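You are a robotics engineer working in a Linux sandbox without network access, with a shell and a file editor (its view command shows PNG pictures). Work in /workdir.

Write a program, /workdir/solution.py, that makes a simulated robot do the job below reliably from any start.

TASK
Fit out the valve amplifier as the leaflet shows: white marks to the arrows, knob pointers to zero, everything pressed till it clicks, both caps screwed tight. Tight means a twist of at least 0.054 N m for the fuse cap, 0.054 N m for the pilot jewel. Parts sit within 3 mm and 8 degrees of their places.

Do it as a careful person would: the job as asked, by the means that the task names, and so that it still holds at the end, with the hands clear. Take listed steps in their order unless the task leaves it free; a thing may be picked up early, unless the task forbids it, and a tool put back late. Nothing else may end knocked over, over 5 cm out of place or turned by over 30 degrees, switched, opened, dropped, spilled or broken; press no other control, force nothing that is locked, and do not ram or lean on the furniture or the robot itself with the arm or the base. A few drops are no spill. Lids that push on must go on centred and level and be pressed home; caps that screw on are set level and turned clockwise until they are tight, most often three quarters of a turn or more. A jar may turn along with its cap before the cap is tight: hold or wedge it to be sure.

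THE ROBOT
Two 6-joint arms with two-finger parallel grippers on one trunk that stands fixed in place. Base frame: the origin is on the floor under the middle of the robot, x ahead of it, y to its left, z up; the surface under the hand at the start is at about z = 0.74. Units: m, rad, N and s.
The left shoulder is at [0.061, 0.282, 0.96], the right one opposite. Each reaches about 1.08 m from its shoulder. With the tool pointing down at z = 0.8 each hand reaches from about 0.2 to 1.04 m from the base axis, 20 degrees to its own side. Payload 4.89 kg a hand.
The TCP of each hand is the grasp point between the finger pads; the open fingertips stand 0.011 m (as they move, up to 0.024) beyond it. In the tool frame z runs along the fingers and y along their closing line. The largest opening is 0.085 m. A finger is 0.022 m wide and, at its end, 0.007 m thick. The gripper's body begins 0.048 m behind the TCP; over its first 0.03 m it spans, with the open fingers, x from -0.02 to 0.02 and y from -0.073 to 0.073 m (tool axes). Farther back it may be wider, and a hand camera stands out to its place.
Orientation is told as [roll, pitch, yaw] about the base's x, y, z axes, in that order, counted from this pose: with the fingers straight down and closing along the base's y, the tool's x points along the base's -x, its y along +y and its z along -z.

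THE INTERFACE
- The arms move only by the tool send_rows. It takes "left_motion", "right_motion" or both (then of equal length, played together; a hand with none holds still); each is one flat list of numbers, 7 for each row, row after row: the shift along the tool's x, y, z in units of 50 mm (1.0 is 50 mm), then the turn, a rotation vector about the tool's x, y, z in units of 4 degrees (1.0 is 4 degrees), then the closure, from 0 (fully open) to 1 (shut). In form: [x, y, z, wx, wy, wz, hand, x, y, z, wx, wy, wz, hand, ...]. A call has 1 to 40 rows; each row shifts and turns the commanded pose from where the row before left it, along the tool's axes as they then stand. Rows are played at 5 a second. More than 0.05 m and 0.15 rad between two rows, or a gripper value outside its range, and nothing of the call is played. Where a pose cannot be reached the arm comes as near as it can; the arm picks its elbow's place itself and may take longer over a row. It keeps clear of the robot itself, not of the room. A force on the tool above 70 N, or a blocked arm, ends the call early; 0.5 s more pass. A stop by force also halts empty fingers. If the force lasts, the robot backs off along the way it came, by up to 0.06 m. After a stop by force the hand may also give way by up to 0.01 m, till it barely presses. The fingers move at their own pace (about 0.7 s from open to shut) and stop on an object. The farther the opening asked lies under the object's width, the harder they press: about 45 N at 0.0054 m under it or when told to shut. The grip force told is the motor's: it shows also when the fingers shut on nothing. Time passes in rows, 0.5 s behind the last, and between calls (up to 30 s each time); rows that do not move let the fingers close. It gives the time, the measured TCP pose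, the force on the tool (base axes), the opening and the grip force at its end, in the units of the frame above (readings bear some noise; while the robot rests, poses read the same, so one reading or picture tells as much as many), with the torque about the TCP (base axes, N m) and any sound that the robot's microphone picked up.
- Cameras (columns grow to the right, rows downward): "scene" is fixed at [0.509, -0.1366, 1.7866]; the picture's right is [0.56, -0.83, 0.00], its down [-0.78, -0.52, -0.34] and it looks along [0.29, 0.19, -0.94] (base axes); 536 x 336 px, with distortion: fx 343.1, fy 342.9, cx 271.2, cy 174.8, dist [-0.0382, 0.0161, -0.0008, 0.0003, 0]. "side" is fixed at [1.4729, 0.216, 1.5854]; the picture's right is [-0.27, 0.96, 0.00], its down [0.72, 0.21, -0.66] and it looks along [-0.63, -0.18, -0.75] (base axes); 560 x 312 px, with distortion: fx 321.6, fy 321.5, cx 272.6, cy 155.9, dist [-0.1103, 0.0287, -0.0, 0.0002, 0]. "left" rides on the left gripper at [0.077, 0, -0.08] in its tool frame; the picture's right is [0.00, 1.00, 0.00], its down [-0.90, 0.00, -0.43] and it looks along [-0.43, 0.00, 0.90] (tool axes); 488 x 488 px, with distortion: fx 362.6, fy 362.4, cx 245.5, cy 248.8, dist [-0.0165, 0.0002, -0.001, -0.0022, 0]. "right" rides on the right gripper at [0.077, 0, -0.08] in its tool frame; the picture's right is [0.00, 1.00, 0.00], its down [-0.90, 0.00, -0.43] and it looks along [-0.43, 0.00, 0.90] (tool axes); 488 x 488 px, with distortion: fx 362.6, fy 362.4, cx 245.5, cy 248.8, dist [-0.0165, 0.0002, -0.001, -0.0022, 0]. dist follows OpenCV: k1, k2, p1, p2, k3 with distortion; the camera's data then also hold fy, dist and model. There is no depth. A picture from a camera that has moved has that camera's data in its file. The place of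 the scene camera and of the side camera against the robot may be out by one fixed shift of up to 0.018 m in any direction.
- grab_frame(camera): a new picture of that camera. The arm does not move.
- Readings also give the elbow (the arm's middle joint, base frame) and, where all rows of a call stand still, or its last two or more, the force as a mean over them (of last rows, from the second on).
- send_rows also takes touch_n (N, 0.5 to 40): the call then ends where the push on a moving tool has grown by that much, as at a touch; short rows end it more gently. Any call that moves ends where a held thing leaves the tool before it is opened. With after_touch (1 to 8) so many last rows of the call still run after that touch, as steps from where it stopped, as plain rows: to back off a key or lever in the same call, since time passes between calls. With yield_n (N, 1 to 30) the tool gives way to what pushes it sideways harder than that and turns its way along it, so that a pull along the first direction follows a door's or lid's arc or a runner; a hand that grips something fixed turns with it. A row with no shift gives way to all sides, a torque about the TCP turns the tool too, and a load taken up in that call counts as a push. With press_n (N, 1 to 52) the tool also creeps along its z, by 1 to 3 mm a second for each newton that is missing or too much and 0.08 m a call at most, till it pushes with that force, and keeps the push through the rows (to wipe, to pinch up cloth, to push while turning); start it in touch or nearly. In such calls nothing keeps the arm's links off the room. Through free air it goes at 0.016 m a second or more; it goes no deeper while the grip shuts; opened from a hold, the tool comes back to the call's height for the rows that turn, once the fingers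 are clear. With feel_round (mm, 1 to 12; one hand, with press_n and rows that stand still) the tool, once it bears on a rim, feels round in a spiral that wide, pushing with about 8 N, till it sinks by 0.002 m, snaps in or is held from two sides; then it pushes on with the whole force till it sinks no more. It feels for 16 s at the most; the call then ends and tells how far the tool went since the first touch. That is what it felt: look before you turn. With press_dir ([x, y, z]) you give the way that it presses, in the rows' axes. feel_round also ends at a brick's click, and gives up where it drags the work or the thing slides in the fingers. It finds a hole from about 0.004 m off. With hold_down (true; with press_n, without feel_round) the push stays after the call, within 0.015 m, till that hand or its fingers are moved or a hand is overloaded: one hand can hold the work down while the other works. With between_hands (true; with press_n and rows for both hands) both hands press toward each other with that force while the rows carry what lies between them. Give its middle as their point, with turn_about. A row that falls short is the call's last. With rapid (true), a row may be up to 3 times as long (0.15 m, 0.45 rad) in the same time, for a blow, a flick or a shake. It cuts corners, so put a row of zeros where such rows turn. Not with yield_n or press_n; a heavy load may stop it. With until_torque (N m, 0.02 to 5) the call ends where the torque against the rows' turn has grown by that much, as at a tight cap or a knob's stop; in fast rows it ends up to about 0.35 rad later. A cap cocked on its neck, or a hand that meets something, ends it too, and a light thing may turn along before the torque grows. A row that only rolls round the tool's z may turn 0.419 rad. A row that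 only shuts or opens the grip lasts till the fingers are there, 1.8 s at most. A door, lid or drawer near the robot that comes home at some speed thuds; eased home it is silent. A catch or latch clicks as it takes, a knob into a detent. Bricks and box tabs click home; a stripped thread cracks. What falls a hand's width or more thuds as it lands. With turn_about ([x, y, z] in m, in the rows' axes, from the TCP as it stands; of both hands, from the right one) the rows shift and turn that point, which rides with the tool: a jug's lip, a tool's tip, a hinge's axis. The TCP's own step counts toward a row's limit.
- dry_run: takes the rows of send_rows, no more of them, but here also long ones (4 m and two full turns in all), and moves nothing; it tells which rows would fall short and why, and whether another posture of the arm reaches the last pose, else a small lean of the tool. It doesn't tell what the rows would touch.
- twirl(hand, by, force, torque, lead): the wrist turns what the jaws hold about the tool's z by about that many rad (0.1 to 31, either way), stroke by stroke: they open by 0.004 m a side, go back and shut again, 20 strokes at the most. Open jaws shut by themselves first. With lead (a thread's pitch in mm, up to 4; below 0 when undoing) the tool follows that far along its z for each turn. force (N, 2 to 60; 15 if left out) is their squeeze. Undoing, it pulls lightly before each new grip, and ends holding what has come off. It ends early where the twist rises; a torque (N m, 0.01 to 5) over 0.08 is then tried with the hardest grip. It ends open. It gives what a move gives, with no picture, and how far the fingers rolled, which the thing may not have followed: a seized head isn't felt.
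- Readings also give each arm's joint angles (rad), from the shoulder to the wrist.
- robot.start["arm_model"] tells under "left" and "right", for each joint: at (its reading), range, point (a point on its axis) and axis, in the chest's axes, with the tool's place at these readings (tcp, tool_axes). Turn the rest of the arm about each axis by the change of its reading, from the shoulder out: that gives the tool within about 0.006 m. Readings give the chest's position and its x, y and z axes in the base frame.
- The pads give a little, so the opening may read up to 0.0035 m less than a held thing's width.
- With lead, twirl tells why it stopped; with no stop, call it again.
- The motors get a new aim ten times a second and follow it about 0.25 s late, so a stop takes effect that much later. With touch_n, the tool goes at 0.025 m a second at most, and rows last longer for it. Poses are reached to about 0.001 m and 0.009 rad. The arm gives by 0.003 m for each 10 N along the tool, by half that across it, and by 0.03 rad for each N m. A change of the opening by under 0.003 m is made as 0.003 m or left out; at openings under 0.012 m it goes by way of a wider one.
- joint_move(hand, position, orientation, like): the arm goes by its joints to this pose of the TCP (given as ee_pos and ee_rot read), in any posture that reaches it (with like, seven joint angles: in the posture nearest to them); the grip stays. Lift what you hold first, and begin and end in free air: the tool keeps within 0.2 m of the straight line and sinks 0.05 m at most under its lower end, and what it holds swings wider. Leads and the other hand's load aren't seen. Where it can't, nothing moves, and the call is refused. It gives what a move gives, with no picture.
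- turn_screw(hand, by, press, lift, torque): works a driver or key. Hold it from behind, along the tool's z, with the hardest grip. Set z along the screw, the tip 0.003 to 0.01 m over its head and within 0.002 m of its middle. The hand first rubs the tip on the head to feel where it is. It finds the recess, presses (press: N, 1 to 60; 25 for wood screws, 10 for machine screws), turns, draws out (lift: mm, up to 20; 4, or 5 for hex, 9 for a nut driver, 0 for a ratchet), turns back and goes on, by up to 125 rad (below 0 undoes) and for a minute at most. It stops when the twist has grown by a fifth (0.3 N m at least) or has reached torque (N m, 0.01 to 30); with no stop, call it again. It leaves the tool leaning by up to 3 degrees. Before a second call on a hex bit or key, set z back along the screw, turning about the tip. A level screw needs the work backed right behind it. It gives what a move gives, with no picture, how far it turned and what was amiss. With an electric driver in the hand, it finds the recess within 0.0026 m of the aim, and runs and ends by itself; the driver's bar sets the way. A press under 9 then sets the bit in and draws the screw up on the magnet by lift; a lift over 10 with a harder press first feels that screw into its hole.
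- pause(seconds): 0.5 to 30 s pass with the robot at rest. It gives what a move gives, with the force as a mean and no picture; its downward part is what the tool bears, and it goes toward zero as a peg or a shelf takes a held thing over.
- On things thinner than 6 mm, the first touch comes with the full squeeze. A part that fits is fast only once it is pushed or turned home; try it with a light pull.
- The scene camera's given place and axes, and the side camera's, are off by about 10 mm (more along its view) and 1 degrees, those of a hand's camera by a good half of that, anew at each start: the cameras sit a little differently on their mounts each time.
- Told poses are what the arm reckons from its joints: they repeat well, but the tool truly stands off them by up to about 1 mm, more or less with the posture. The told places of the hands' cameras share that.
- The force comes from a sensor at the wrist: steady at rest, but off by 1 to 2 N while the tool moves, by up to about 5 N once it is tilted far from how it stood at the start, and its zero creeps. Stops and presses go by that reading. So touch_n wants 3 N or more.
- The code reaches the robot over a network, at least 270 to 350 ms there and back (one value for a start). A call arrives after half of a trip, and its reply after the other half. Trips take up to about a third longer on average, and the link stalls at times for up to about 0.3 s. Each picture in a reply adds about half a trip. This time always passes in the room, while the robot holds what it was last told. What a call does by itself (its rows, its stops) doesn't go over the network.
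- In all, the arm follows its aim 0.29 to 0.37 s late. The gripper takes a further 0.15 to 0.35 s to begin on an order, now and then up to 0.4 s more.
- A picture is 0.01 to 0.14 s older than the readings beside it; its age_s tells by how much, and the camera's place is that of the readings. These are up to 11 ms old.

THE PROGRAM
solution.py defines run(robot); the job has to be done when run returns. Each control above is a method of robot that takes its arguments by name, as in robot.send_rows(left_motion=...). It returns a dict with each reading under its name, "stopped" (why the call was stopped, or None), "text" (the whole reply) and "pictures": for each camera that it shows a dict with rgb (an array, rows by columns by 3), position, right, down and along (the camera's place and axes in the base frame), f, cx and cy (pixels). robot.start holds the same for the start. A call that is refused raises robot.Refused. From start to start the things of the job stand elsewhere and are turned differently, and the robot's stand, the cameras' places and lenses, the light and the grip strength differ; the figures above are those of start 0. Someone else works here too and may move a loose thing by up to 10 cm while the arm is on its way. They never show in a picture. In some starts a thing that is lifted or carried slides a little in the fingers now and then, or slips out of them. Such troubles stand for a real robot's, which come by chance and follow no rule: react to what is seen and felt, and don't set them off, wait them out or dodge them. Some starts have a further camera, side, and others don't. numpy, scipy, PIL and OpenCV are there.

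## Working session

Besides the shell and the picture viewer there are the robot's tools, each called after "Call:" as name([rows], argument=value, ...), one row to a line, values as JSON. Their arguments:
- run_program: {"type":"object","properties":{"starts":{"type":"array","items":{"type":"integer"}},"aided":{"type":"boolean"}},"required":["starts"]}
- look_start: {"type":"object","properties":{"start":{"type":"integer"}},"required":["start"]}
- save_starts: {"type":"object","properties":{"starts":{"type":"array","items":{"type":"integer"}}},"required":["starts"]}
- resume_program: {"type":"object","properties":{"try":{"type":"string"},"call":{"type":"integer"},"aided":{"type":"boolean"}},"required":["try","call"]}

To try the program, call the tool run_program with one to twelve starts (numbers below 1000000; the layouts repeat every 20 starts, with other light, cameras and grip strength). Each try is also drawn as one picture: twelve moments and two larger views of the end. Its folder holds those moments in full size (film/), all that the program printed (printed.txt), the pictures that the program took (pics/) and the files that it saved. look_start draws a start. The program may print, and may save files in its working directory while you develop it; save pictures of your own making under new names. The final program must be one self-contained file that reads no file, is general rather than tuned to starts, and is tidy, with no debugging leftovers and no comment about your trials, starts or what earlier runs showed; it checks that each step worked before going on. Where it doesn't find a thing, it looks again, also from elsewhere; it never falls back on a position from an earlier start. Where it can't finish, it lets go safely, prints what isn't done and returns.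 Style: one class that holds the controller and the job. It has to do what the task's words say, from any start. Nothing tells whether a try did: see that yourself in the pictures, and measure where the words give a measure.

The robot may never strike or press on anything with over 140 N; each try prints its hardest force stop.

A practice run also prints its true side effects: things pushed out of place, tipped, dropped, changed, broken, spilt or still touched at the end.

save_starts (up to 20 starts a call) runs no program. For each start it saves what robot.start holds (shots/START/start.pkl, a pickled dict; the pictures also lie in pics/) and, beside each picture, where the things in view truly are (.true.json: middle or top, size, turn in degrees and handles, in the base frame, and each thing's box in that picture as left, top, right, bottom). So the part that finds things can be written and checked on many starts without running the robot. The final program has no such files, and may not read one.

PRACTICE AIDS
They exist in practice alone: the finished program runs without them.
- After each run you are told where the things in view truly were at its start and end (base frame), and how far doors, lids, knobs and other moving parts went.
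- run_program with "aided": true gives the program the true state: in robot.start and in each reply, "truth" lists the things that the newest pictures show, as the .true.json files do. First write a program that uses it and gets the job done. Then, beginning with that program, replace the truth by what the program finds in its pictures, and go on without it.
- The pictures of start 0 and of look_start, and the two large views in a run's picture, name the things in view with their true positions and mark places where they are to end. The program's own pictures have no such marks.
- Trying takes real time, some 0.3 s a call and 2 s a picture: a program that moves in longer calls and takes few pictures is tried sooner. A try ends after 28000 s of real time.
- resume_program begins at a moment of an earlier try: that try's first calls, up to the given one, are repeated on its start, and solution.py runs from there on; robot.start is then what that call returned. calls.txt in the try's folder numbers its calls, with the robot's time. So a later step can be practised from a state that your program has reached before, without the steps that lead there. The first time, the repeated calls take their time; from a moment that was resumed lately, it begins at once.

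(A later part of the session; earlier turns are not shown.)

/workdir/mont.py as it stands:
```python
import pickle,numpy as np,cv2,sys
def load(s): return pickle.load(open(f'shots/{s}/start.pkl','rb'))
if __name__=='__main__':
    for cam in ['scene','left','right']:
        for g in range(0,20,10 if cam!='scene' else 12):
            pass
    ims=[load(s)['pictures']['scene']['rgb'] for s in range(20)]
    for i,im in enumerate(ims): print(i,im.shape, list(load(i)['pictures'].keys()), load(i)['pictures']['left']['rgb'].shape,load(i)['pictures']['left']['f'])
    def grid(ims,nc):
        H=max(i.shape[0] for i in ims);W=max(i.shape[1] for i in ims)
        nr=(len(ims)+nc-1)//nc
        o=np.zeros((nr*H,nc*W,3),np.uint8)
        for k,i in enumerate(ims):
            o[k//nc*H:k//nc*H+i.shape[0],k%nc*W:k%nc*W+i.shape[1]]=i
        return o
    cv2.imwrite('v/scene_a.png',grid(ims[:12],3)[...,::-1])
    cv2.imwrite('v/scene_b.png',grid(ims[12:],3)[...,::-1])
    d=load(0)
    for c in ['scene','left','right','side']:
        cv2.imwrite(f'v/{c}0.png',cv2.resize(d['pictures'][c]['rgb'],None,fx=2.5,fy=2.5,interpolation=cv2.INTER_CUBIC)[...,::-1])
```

```bash
cd /workdir; python3 - <<'E'
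import json,pickle,glob
import numpy as np
def T(s):
    T={}
    for f in glob.glob(f'shots/{s}/pics/*.true.json'):
        for t in json.load(open(f))['things']:
            T[(t['name'],tuple(t['centre']),t['yaw'])]=t
    return set(T)
for s in (10,17): print(s,T(s)-T(0),T(0)-T(s))
from mont import *
from scipy.spatial.transform import Rotation as R
np.set_printoptions(precision=4,suppress=True,linewidth=200)
for s in range(20):
    d=load(s)
    for h in ('left','right'):
        p=d['pictures'][h]
        Rt=R.from_euler('xyz',d[h+'_ee_rot']).as_matrix()@np.diag([-1,1,-1])
        print(s,h,Rt.T@(p['position']-d[h+'_ee_pos']),Rt.T@p['along'],Rt.T@p['right'],p['f'],p['cx'],p['cy'],p['dist'])
E
ls runs/*
```

```text
10 {('red pointer knob', (0.76, -0.365, 0.759), -65.0)} {('mains fuse', (0.758, 0.335, 0.765), -90.0)}
17 {('red pointer knob', (0.76, -0.365, 0.759), -65.0)} {('mains fuse', (0.758, 0.335, 0.765), -90.0)}
0 left [ 0.0762 -0.0003 -0.0795] [-0.4309  0.0003  0.9024] [0.0018 1.     0.0006] 362.6 245.5 248.8 [-0.0165  0.0002 -0.001  -0.0022  0.    ]
0 right [ 0.077  -0.0006 -0.0806] [-0.4309  0.0011  0.9023] [ 0.0017  1.     -0.0003] 362.6 245.5 248.8 [-0.0165  0.0002 -0.001  -0.0022  0.    ]
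1 left [ 0.0774  0.0007 -0.0801] [-0.4301 -0.0017  0.9029] [0.0008 1.     0.0023] 362.6 245.5 248.8 [-0.0165  0.0002 -0.001  -0.0022  0.    ]
1 right [ 0.0761  0.     -0.081 ] [-0.431  -0.0016  0.9024] [-0.0001  1.      0.0017] 362.6 245.5 248.8 [-0.0165  0.0002 -0.001  -0.0022  0.    ]
2 left [ 0.0766  0.0006 -0.0798] [-0.4307 -0.0004  0.9025] [-0.0013  1.     -0.0002] 362.6 245.5 248.8 [-0.0165  0.0002 -0.001  -0.0022  0.    ]
2 right [ 0.0767 -0.0002 -0.0806] [-0.431   0.0007  0.9024] [-0.0002  1.     -0.0008] 362.6 245.5 248.8 [-0.0165  0.0002 -0.001  -0.0022  0.    ]
3 left [ 0.0764  0.0001 -0.0798] [-0.4306 -0.001   0.9024] [-0.0007  1.      0.0008] 362.6 245.5 248.8 [-0.0165  0.0002 -0.001  -0.0022  0.    ]
3 right [ 0.0768 -0.0005 -0.0807] [-0.4297 -0.0006  0.9029] [0.0001 1.     0.0007] 362.6 245.5 248.8 [-0.0165  0.0002 -0.001  -0.0022  0.    ]
4 left [ 0.0777  0.0001 -0.08  ] [-0.4301 -0.0025  0.9028] [-0.0017  1.      0.0019] 362.6 245.5 248.8 [-0.0165  0.0002 -0.001  -0.0022  0.    ]
4 right [ 0.0766  0.0001 -0.0807] [-0.4308 -0.0008  0.9023] [-0.0002  1.      0.0009] 362.6 245.5 248.8 [-0.0165  0.0002 -0.001  -0.0022  0.    ]
5 left [ 0.0765  0.0008 -0.08  ] [-0.4318  0.0025  0.902 ] [ 0.001   1.     -0.0023] 362.6 245.5 248.8 [-0.0165  0.0002 -0.001  -0.0022  0.    ]
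5 right [ 0.0769 -0.0006 -0.0806] [-0.4323  0.0027  0.9017] [ 0.0007  1.     -0.0025] 362.6 245.5 248.8 [-0.0165  0.0002 -0.001  -0.0022  0.    ]
6 left [ 0.0761 -0.0001 -0.0799] [-0.4307  0.0002  0.9025] [-0.0001  1.     -0.0002] 362.6 245.5 248.8 [-0.0165  0.0002 -0.001  -0.0022  0.    ]
6 right [ 0.0776 -0.0003 -0.0806] [-0.4307  0.0012  0.9025] [ 0.0012  1.     -0.0007] 362.6 245.5 248.8 [-0.0165  0.0002 -0.001  -0.0022  0.    ]
7 left [ 0.0779  0.0008 -0.0798] [-0.4311 -0.001   0.9023] [-0.0002  1.      0.001 ] 362.6 245.5 248.8 [-0.0165  0.0002 -0.001  -0.0022  0.    ]
7 right [ 0.0764 -0.0001 -0.0809] [-0.4306 -0.0013  0.9025] [-0.0005  1.      0.0012] 362.6 245.5 248.8 [-0.0165  0.0002 -0.001  -0.0022  0.    ]
8 left [ 0.0773 -0.001  -0.0799] [-0.4329  0.      0.9014] [-0.0011  1.     -0.0006] 362.6 245.5 248.8 [-0.0165  0.0002 -0.001  -0.0022  0.    ]
8 right [ 0.0774  0.0006 -0.0809] [-0.4325 -0.0006  0.9016] [-0.0011  1.      0.0001] 362.6 245.5 248.8 [-0.0165  0.0002 -0.001  -0.0022  0.    ]
9 left [ 0.0773 -0.0004 -0.0798] [-0.4299  0.0013  0.9029] [ 0.0015  1.     -0.0007] 362.6 245.5 248.8 [-0.0165  0.0002 -0.001  -0.0022  0.    ]
9 right [ 0.0766  0.     -0.0804] [-0.4303  0.0015  0.9027] [ 0.0017  1.     -0.0008] 362.6 245.5 248.8 [-0.0165  0.0002 -0.001  -0.0022  0.    ]
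10 left [ 0.0775  0.     -0.0797] [-0.4294  0.0004  0.9031] [-0.0007  1.     -0.0008] 362.6 245.5 248.8 [-0.0165  0.0002 -0.001  -0.0022  0.    ]
10 right [ 0.0766  0.0003 -0.0806] [-0.43   -0.0002  0.9028] [-0.0005  1.      0.    ] 362.6 245.5 248.8 [-0.0165  0.0002 -0.001  -0.0022  0.    ]
11 left [ 0.0778 -0.0003 -0.0798] [-0.4313  0.0003  0.9022] [-0.0002  1.     -0.0004] 362.6 245.5 248.8 [-0.0165  0.0002 -0.001  -0.0022  0.    ]
11 right [ 0.0766  0.0003 -0.081 ] [-0.4311  0.0015  0.9024] [ 0.0002  1.     -0.0016] 362.6 245.5 248.8 [-0.0165  0.0002 -0.001  -0.0022  0.    ]
12 left [ 0.0773  0.0006 -0.0799] [-0.43    0.0001  0.9029] [0.0021 1.     0.0009] 362.6 245.5 248.8 [-0.0165  0.0002 -0.001  -0.0022  0.    ]
12 right [ 0.0764 -0.0001 -0.081 ] [-0.4305 -0.0008  0.9026] [0.0011 1.     0.0013] 362.6 245.5 248.8 [-0.0165  0.0002 -0.001  -0.0022  0.    ]
13 left [ 0.0776  0.001  -0.0795] [-0.4299 -0.0012  0.9029] [-0.0005  1.      0.0011] 362.6 245.5 248.8 [-0.0165  0.0002 -0.001  -0.0022  0.    ]
13 right [ 0.0764 -0.0001 -0.0808] [-0.4302  0.0001  0.9028] [0.0009 1.     0.0003] 362.6 245.5 248.8 [-0.0165  0.0002 -0.001  -0.0022  0.    ]
14 left [ 0.0772  0.001  -0.0801] [-0.4302  0.      0.9028] [0.001  1.     0.0005] 362.6 245.5 248.8 [-0.0165  0.0002 -0.001  -0.0022  0.    ]
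14 right [ 0.0763  0.0002 -0.081 ] [-0.4312  0.0008  0.9022] [-0.0003  1.     -0.0011] 362.6 245.5 248.8 [-0.0165  0.0002 -0.001  -0.0022  0.    ]
15 left [ 0.0761 -0.0001 -0.0799] [-0.4314 -0.0003  0.9021] [0.0004 1.     0.0006] 362.6 245.5 248.8 [-0.0165  0.0002 -0.001  -0.0022  0.    ]
15 right [ 0.0774 -0.0003 -0.0806] [-0.431  -0.0009  0.9024] [-0.0003  1.      0.0008] 362.6 245.5 248.8 [-0.0165  0.0002 -0.001  -0.0022  0.    ]
16 left [ 0.078  -0.0005 -0.0799] [-0.4315  0.0005  0.9021] [ 0.0001  1.     -0.0004] 362.6 245.5 248.8 [-0.0165  0.0002 -0.001  -0.0022  0.    ]
16 right [ 0.0783  0.0004 -0.0803] [-0.4309 -0.0004  0.9024] [-0.0014  1.     -0.0002] 362.6 245.5 248.8 [-0.0165  0.0002 -0.001  -0.0022  0.    ]
17 left [ 0.0766  0.0005 -0.08  ] [-0.4299  0.0013  0.9029] [ 0.0002  1.     -0.0014] 362.6 245.5 248.8 [-0.0165  0.0002 -0.001  -0.0022  0.    ]
17 right [ 0.0769 -0.0003 -0.0805] [-0.4302  0.001   0.9028] [-0.0002  1.     -0.0013] 362.6 245.5 248.8 [-0.0165  0.0002 -0.001  -0.0022  0.    ]
18 left [ 0.076  -0.0003 -0.08  ] [-0.4299 -0.0018  0.9029] [-0.0021  1.      0.001 ] 362.6 245.5 248.8 [-0.0165  0.0002 -0.001  -0.0022  0.    ]
18 right [ 0.0776  0.0004 -0.0808] [-0.4309 -0.0011  0.9024] [-0.002   1.      0.0003] 362.6 245.5 248.8 [-0.0165  0.0002 -0.001  -0.0022  0.    ]
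19 left [ 0.0776 -0.0005 -0.0797] [-0.4316 -0.0009  0.9021] [0.     1.     0.0011] 362.6 245.5 248.8 [-0.0165  0.0002 -0.001  -0.0022  0.    ]
19 right [ 0.0771  0.0006 -0.0806] [-0.4316  0.0003  0.902 ] [-0.0004  1.     -0.0007] 362.6 245.5 248.8 [-0.0165  0.0002 -0.001  -0.0022  0.    ]
pics
```

View /workdir/runs/002_start777/pics/000_scene.png

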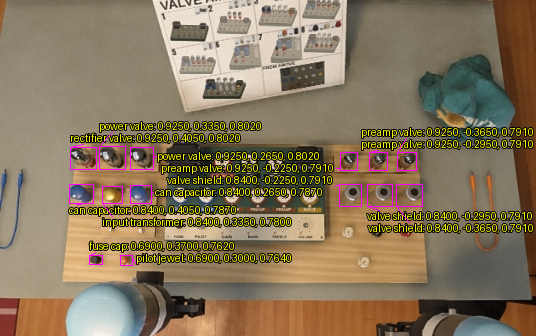

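```bash
cd /workdir; cat > geo.py <<'E'
import numpy as np, cv2
def ray(p,uv):
    K=np.array([[p['f'],0,p['cx']],[0,p.get('fy',p['f']),p['cy']],[0,0,1]])
    n=cv2.undistortPoints(np.array(uv,float).reshape(-1,1,2),K,np.array(p['dist'],float)).reshape(-1,2)
    return n[:,:1]*np.array(p['right'])+n[:,1:]*np.array(p['down'])+np.array(p['along'])
def onz(p,uv,z):
    r=ray(p,uv); o=np.array(p['position'])
    return o+r*((z-o[2])/r[:,2:])
E
python3 - <<'E'
from mont import *
from geo import *
np.set_printoptions(precision=4,suppress=True,linewidth=200)
d=load(0)
p=d['pictures']['scene']
print(onz(p,np.array([[724,180],[940,378]])/2.5,0.74))
for z in (0.85,0.9,0.95,1.0): print(onz(p,np.array([[815,-5],[1100,195]])/2.5,z))
p=d['pictures']['side']
for z in (0.85,0.9,0.95,1.0): print(onz(p,np.array([[113,210],[300,275]]),z))
E
```

```text
[[ 1.1977  0.2466  0.74  ]
 [ 1.093  -0.1655  0.74  ]]
[[ 1.4712  0.2727  0.85  ]
 [ 1.3837 -0.2145  0.85  ]]
[[ 1.4199  0.2508  0.9   ]
 [ 1.337  -0.2103  0.9   ]]
[[ 1.3685  0.229   0.95  ]
 [ 1.2903 -0.2062  0.95  ]]
[[ 1.3171  0.2071  1.    ]
 [ 1.2436 -0.202   1.    ]]
[[ 1.1595 -0.3246  0.85  ]
 [ 1.1893  0.2016  0.85  ]]
[[ 1.1808 -0.2878  0.9   ]
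 [ 1.2085  0.2026  0.9   ]]
[[ 1.2021 -0.2511  0.95  ]
 [ 1.2278  0.2036  0.95  ]]
[[ 1.2235 -0.2143  1.    ]
 [ 1.2471  0.2045  1.    ]]
```

```bash
cd /workdir; cat > base.py <<'E'
import numpy as np, cv2, pickle, time
from scipy.spatial.transform import Rotation as Rot
DOWN=np.diag([-1.,1.,-1.])
np.set_printoptions(precision=4,suppress=True,linewidth=200)
def ori(roll=0,pitch=0,yaw=0): return Rot.from_euler('xyz',[roll,pitch,yaw],degrees=True).as_matrix()@DOWN
class B:
    def __init__(s,robot):
        s.r=robot; s.last=robot.start; s.grip={'left':0.,'right':0.}; s.shots=[]
        s.cmd={h:s.pose(h) for h in ('left','right')}
    def pose(s,h):
        return np.array(s.last[h+'_ee_pos']),Rot.from_euler('xyz',s.last[h+'_ee_rot']).as_matrix()@DOWN
    def rows(s,h,p,R,step=0.04,g=None,frm=None):
        p0,R0=frm if frm is not None else s.pose(h)
        p=np.array(p,float)
        rv=Rot.from_matrix(R0.T@R).as_rotvec()
        n=max(1,int(np.ceil(max(np.linalg.norm(p-p0)/step,np.linalg.norm(rv)/0.14))))
        out=[];Rc=R0
        for i in range(n):
            out.append(list(Rc.T@(p-p0)/n/0.05)+list(np.degrees(rv/n)/4)+[s.grip[h] if g is None else g])
            Rc=Rc@Rot.from_rotvec(rv/n).as_matrix()
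        return out
    def send(s,h,rows,**k):
        for i in range(0,len(rows),40):
            s.last=s.r.send_rows(**{h+'_motion':[float(x) for r in rows[i:i+40] for x in r]},**k)
            s.grip[h]=rows[i:i+40][-1][6]
            if s.last['stopped']: print('STOP',s.last['stopped']); break
        return s.last
    def go(s,h,p,R,step=0.04,g=None,**k):
        return s.send(h,s.rows(h,p,R,step,g),**k)
    def shot(s,h,tag=''):
        r=s.r.grab_frame(camera=h)
        if h+'_ee_pos' in r: s.last=r
        s.shots.append((tag,h,{k:v for k,v in r.items()}))
        return r['pictures'][h]
    def save(s,n='shots.pkl'): pickle.dump(s.shots,open(n,'wb'))
E
cat > x1.py <<'E'
def run(robot):
    b=B(robot)
    r=b.go('left',[0.75,0.2,1.05],ori())
    print(r.keys()); print(r['text']); print(r['pictures'].keys())
    r=robot.grab_frame(camera='left'); print(r.keys()); print(r['text'])
    for y in (0.16,0.05,-0.06):
        for z in (1.03,0.93):
            b.go('left',[1.0+0.25*(y-0.05)+(z-0.98)*0.4,y+0.04,z],ori(0,-40,-13)); print(b.pose('left')[0],b.last['left_ee_rot'])
            b.shot('left',f'leaf{y}_{z}')
    b.go('left',[0.9,0.1,1.05],ori(0,-30,-13)); b.shot('left','leaf')
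    for y in (0.0,0.12,0.33):
        for x in (0.9,0.78):
            b.go('left',[x,y,0.92],ori()); print(b.pose('left')[0],b.last['left_ee_rot']); b.shot('left',f'top{x}_{y}')
    b.go('left',[0.65,0.33,0.9],ori()); b.shot('left','caps')
    for y in (-0.3,-0.1):
        for x in (0.9,0.78,0.7):
            b.go('right',[x,y,0.92],ori()); b.shot('right',f'top{x}_{y}')
    b.save()
E
cat base.py x1.py > solution.py
```

```text
(no output)
```

Call:
run_program(starts=[0], aided=true)

```text
start 0: the program ran to its end; ended at 53 s after 42 calls; force stops 0; side effects: none; picture: runs/003_start0/film.png
truly, at the start (base frame, m): mains fuse middle [0.758, 0.335, 0.765], turned -90.0 degrees; rectifier valve middle [0.925, 0.405, 0.802], turned -75.0 degrees; power valve middle [0.925, 0.265, 0.802], turned -75.0 degrees; power valve middle [0.925, 0.335, 0.802], turned -89.0 degrees; can capacitor middle [0.84, 0.265, 0.787], turned -101.0 degrees; can capacitor middle [0.84, 0.405, 0.787], turned -112.0 degrees; input transformer middle [0.84, 0.335, 0.78], turned -96.0 degrees; preamp valve middle [0.925, -0.225, 0.791], turned -95.0 degrees; preamp valve middle [0.925, -0.295, 0.791], turned -113.0 degrees; preamp valve middle [0.925, -0.365, 0.791], turned -113.0 degrees; valve shield middle [0.84, -0.225, 0.791], turned -90.0 degrees; valve shield middle [0.84, -0.295, 0.791], turned -90.0 degrees; valve shield middle [0.84, -0.365, 0.791], turned -90.0 degrees; pilot bulb middle [0.758, 0.265, 0.763], turned -90.0 degrees; fuse cap middle [0.69, 0.37, 0.762], turned -90.0 degrees; pilot jewel middle [0.69, 0.3, 0.764], turned -90.0 degrees
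truly, at the end (base frame, m): mains fuse middle [0.758, 0.335, 0.765], turned -90.0 degrees; rectifier valve middle [0.925, 0.405, 0.802], turned -75.0 degrees; power valve middle [0.925, 0.265, 0.802], turned -75.0 degrees; power valve middle [0.925, 0.335, 0.802], turned -89.0 degrees; can capacitor middle [0.84, 0.265, 0.787], turned -101.0 degrees; can capacitor middle [0.84, 0.405, 0.787], turned -112.0 degrees; input transformer middle [0.84, 0.335, 0.78], turned -96.0 degrees; preamp valve middle [0.925, -0.225, 0.791], turned -95.0 degrees; preamp valve middle [0.925, -0.295, 0.791], turned -113.0 degrees; preamp valve middle [0.925, -0.365, 0.791], turned -113.0 degrees; valve shield middle [0.84, -0.225, 0.791], turned -90.0 degrees; valve shield middle [0.84, -0.295, 0.791], turned -90.0 degrees; valve shield middle [0.84, -0.365, 0.791], turned -90.0 degrees; pilot bulb middle [0.758, 0.265, 0.763], turned -90.0 degrees; fuse cap middle [0.69, 0.37, 0.762], turned -90.0 degrees; pilot jewel middle [0.69, 0.3, 0.764], turned -90.0 degrees
dict_keys(['stopped', 'text', 'clock', 'left_ee_pos', 'left_ee_rot', 'left_wrist_force', 'left_torque', 'left_width', 'left_finger_force', 'left_joint angles', 'left_elbow', 'right_ee_pos', 'right_ee_rot', 'right_wrist_force', 'right_torque', 'right_width', 'right_finger_force', 'right_joint angles', 'right_elbow', "left joints allow a turn about the tool's z of", 'chest position', 'chest axes', 'truth', 'pictures'])
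clock: 1.7
left_ee_pos: [0.7495, 0.1999, 1.05]
left_ee_rot: [0.002, 0.002, -0.002]
left_wrist_force: [0.6, -0.1, -0.9]
left_torque: [0.01, 0.1, 0.0]
left_width: 0.0853
left_finger_force: 0.0
left_joint angles: [0.124, 0.546, 0.0, 1.103, 1.649, 1.573, 0.122]
left_elbow: [0.2779, 0.3861, 1.3232]
right_ee_pos: [0.6054, -0.3113, 1.0594]
right_ee_rot: [0.0, 0.0, -0.002]
right_wrist_force: [-0.1, 0.0, -0.2]
right_torque: [0.02, -0.02, -0.01]
right_width: 0.0853
right_finger_force: 0.1
right_joint angles: [-0.047, 0.133, 0.0, 1.644, 1.777, 1.571, -0.045]
right_elbow: [0.1162, -0.416, 1.381]
left joints allow a turn about the tool's z of: [3.142, -2.793]
chest position: [-0.0, -0.0001, 0.96]
chest axes: [[1.0, -0.0001, 0.0001], [0.0001, 1.0, 0.0001], [-0.0001, -0.0001, 1.0]]
dict_keys([])
dict_keys(['stopped', 'text', 'taken', 'truth', 'pictures'])
taken
[1.0479 0.2013 1.0302] [-0.002, -0.697, -0.223]
[1.008  0.1997 0.9309] [0.0, -0.702, -0.224]
[1.0201 0.0897 1.0301] [0.0, -0.696, -0.23]
[0.9798 0.0903 0.9295] [-0.002, -0.7, -0.222]
[ 0.992  -0.0205  1.0295] [0.0, -0.695, -0.229]
[ 0.9528 -0.019   0.9302] [0.0, -0.7, -0.23]
[0.8995 0.0252 0.953 ] [-0.016, -0.14, -0.058]
[ 0.78   -0.      0.9202] [0.009, 0.0, 0.005]
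[0.9004 0.1204 0.9199] [-0.003, 0.004, 0.005]
[0.7786 0.1202 0.9198] [-0.003, -0.007, -0.004]
[0.9012 0.3298 0.92  ] [0.001, 0.0, -0.006]
[0.7794 0.3294 0.9207] [0.003, 0.0, 0.005]
```

```bash
cd /workdir; ls runs/003_start0 runs/003_start0/*/; cat runs/003_start0/calls.txt | cut -c1-200 | head -50; python3 - <<'E'
import pickle,cv2,numpy as np
S=pickle.load(open('runs/003_start0/shots.pkl','rb'))
ims=[cv2.resize(r['pictures'][h]['rgb'][::-1,::-1],None,fx=1.3,fy=1.3,interpolation=cv2.INTER_CUBIC) for t,h,r in S]
cv2.imwrite('v/leaf.png',np.vstack([np.hstack(ims[0:6:2]),np.hstack(ims[1:6:2])])[...,::-1])
print(S[0][2]['truth'].keys() if isinstance(S[0][2]['truth'],dict) else S[0][2]['truth'][:2])
E
```

```text
runs/003_start0:
calls.txt
film
film.png
pics
printed.txt
shots.pkl
solution.py

runs/003_start0/film/:
00_0s.png
01_5s.png
02_12s.png
03_17s.png
04_22s.png
05_27s.png
06_27s.png
07_32s.png
08_38s.png
09_43s.png
10_48s.png
11_53s.png

runs/003_start0/pics/:
000_left.json
000_left.png
000_right.json
000_right.png
000_scene.json
000_scene.png
000_side.json
000_side.png
002_left.json
002_left.png
004_left.json
004_left.png
007_left.json
007_left.png
009_left.json
009_left.png
012_left.json
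012_left.png
014_left.json
014_left.png
016_left.json
016_left.png
019_left.json
019_left.png
021_left.json
021_left.png
024_left.json
024_left.png
026_left.json
026_left.png
029_left.json
029_left.png
032_left.json
032_left.png
034_left.json
034_left.png
036_left.json
036_left.png
039_right.json
039_right.png
042_right.json
042_right.png
044_right.json
044_right.png
047_right.json
047_right.png
049_right.json
049_right.png
051_right.json
051_right.png
1 1.7 s send_rows
2 2.0 s grab_frame
3 5.0 s send_rows
4 5.4 s grab_frame
5 7.2 s send_rows
6 7.5 s grab_frame
7 9.5 s send_rows
8 9.9 s grab_frame
9 11.6 s send_rows
10 12.1 s grab_frame
11 14.2 s send_rows
12 14.6 s grab_frame
13 16.5 s send_rows
14 16.9 s grab_frame
15 19.1 s send_rows
16 19.4 s grab_frame
17 21.7 s send_rows
18 22.1 s grab_frame
19 24.1 s send_rows
20 24.5 s grab_frame
21 26.8 s send_rows
22 27.2 s grab_frame
23 29.2 s send_rows
24 29.6 s grab_frame
25 32.2 s send_rows
26 32.6 s grab_frame
27 34.8 s send_rows
28 35.1 s grab_frame
29 37.1 s send_rows
30 37.7 s grab_frame
31 40.6 s send_rows
32 41.0 s grab_frame
33 42.8 s send_rows
34 43.2 s grab_frame
35 44.9 s send_rows
36 45.3 s grab_frame
37 48.1 s send_rows
38 48.4 s grab_frame
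39 50.3 s send_rows
40 50.6 s grab_frame
41 52.2 s send_rows
42 52.5 s grab_frame
[{'name': 'rectifier valve', 'centre': [0.925, 0.405, 0.802], 'size': [0.042, 0.041, 0.101], 'yaw': -75.0, 'tilt': 0, 'foot_top_z': [0.752, 0.853]}, {'name': 'power valve', 'centre': [0.925, 0.265, 0.802], 'size': [0.037, 0.036, 0.101], 'yaw': -75.0, 'tilt': 0, 'foot_top_z': [0.752, 0.853]}]
```

View /workdir/v/leaf.png

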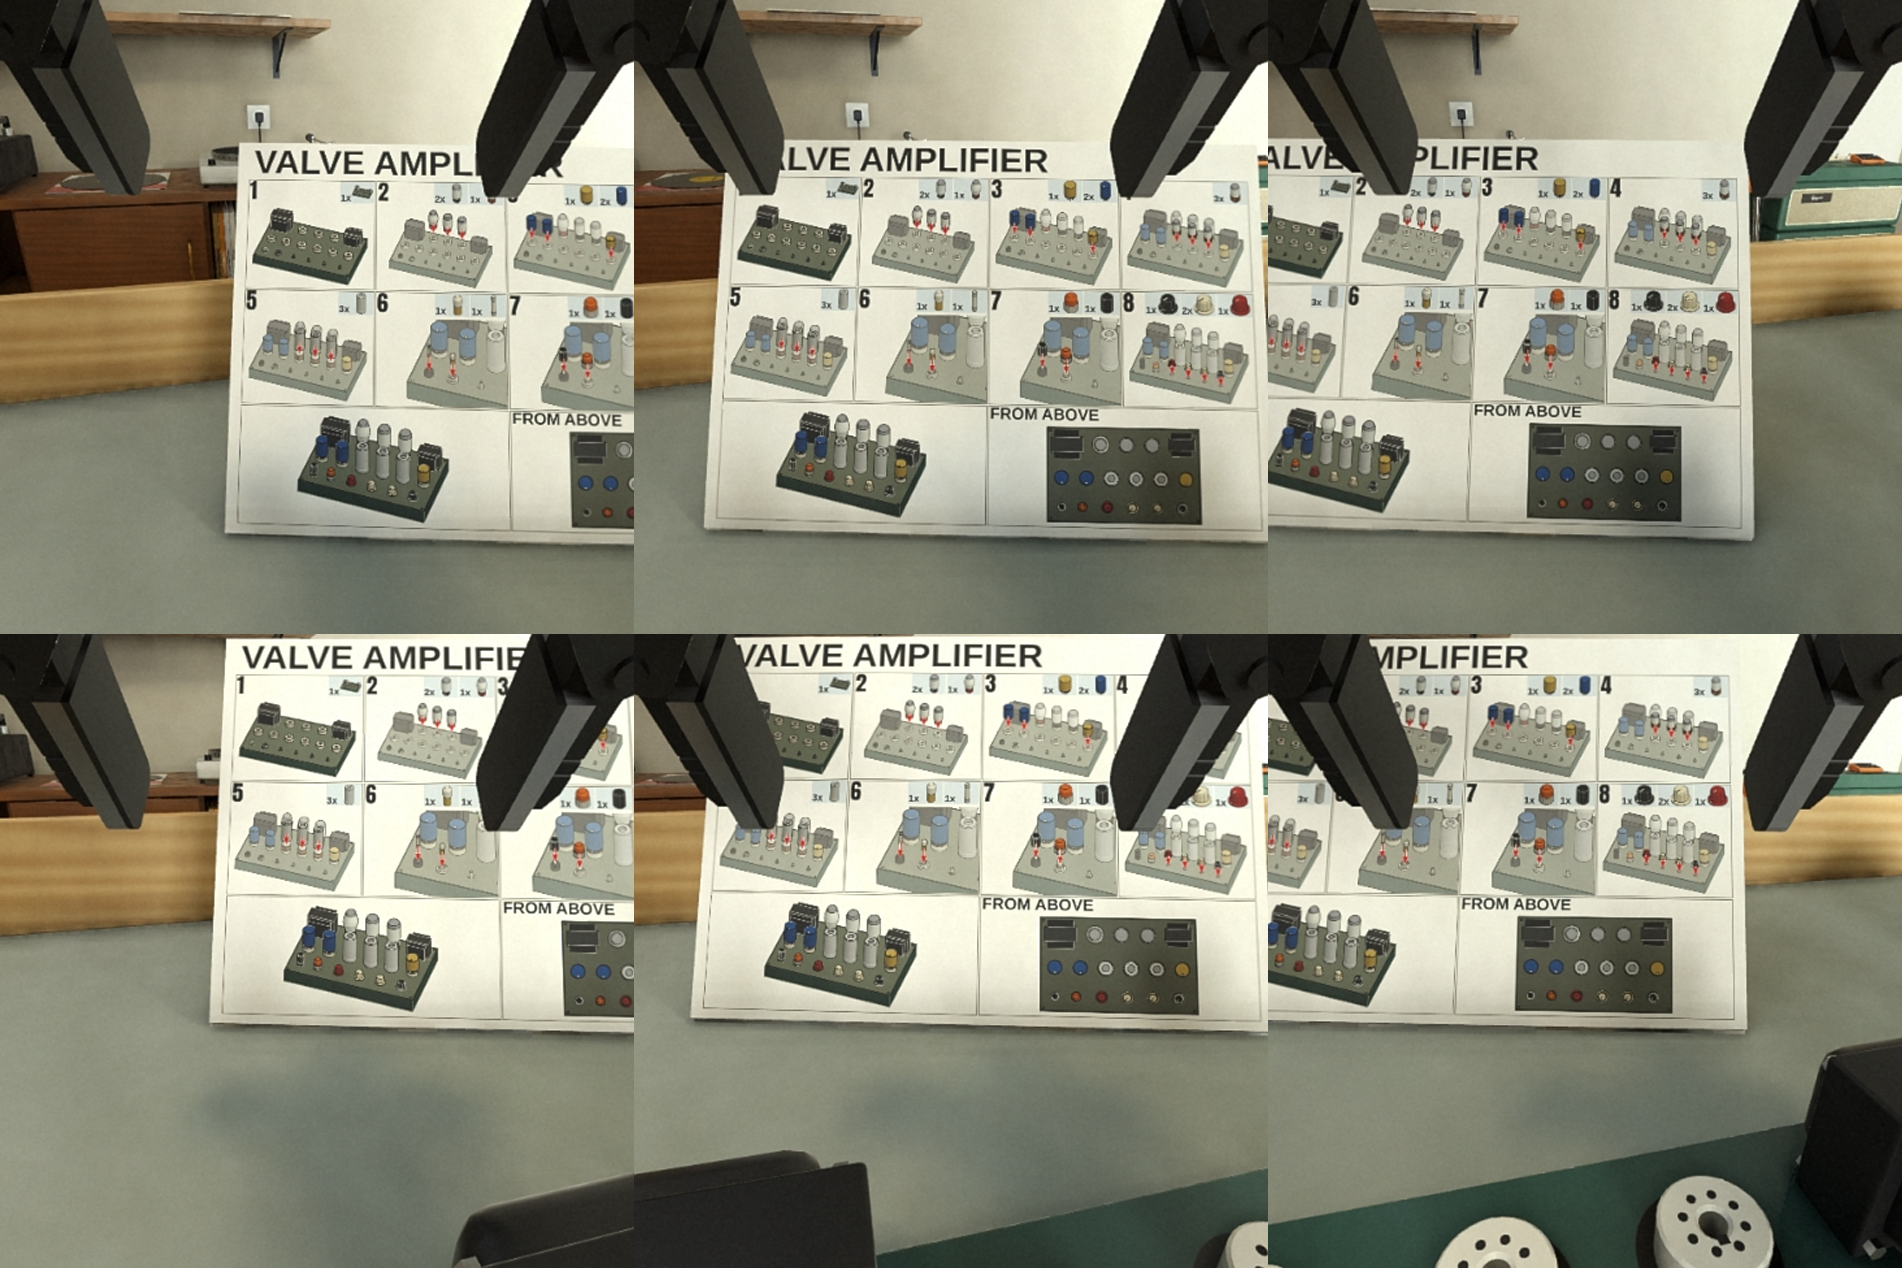

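```bash
cd /workdir; python3 - <<'E'
import pickle,cv2,numpy as np
S=pickle.load(open('runs/003_start0/shots.pkl','rb'))
im=S[2][2]['pictures']['left']['rgb'][::-1,::-1][130:410,50:]
cv2.imwrite('v/leaf.png',cv2.resize(im,None,fx=3.5,fy=3.5,interpolation=cv2.INTER_CUBIC)[...,::-1])
ims=[cv2.resize(r['pictures'][h]['rgb'][::-1,::-1],None,fx=1.3,fy=1.3,interpolation=cv2.INTER_CUBIC) for t,h,r in S]
print([t for t,h,r in S])
cv2.imwrite('v/a.png',np.vstack([np.hstack([ims[i] for i in (11,9,8)]),np.hstack([ims[i] for i in (12,10,13)])])[...,::-1])
cv2.imwrite('v/b.png',np.vstack([np.hstack(ims[14:17]),np.hstack(ims[17:20])])[...,::-1])
E
```

```text
['leaf0.16_1.03', 'leaf0.16_0.93', 'leaf0.05_1.03', 'leaf0.05_0.93', 'leaf-0.06_1.03', 'leaf-0.06_0.93', 'leaf', 'top0.9_0.0', 'top0.78_0.0', 'top0.9_0.12', 'top0.78_0.12', 'top0.9_0.33', 'top0.78_0.33', 'caps', 'top0.9_-0.3', 'top0.78_-0.3', 'top0.7_-0.3', 'top0.9_-0.1', 'top0.78_-0.1', 'top0.7_-0.1']
```

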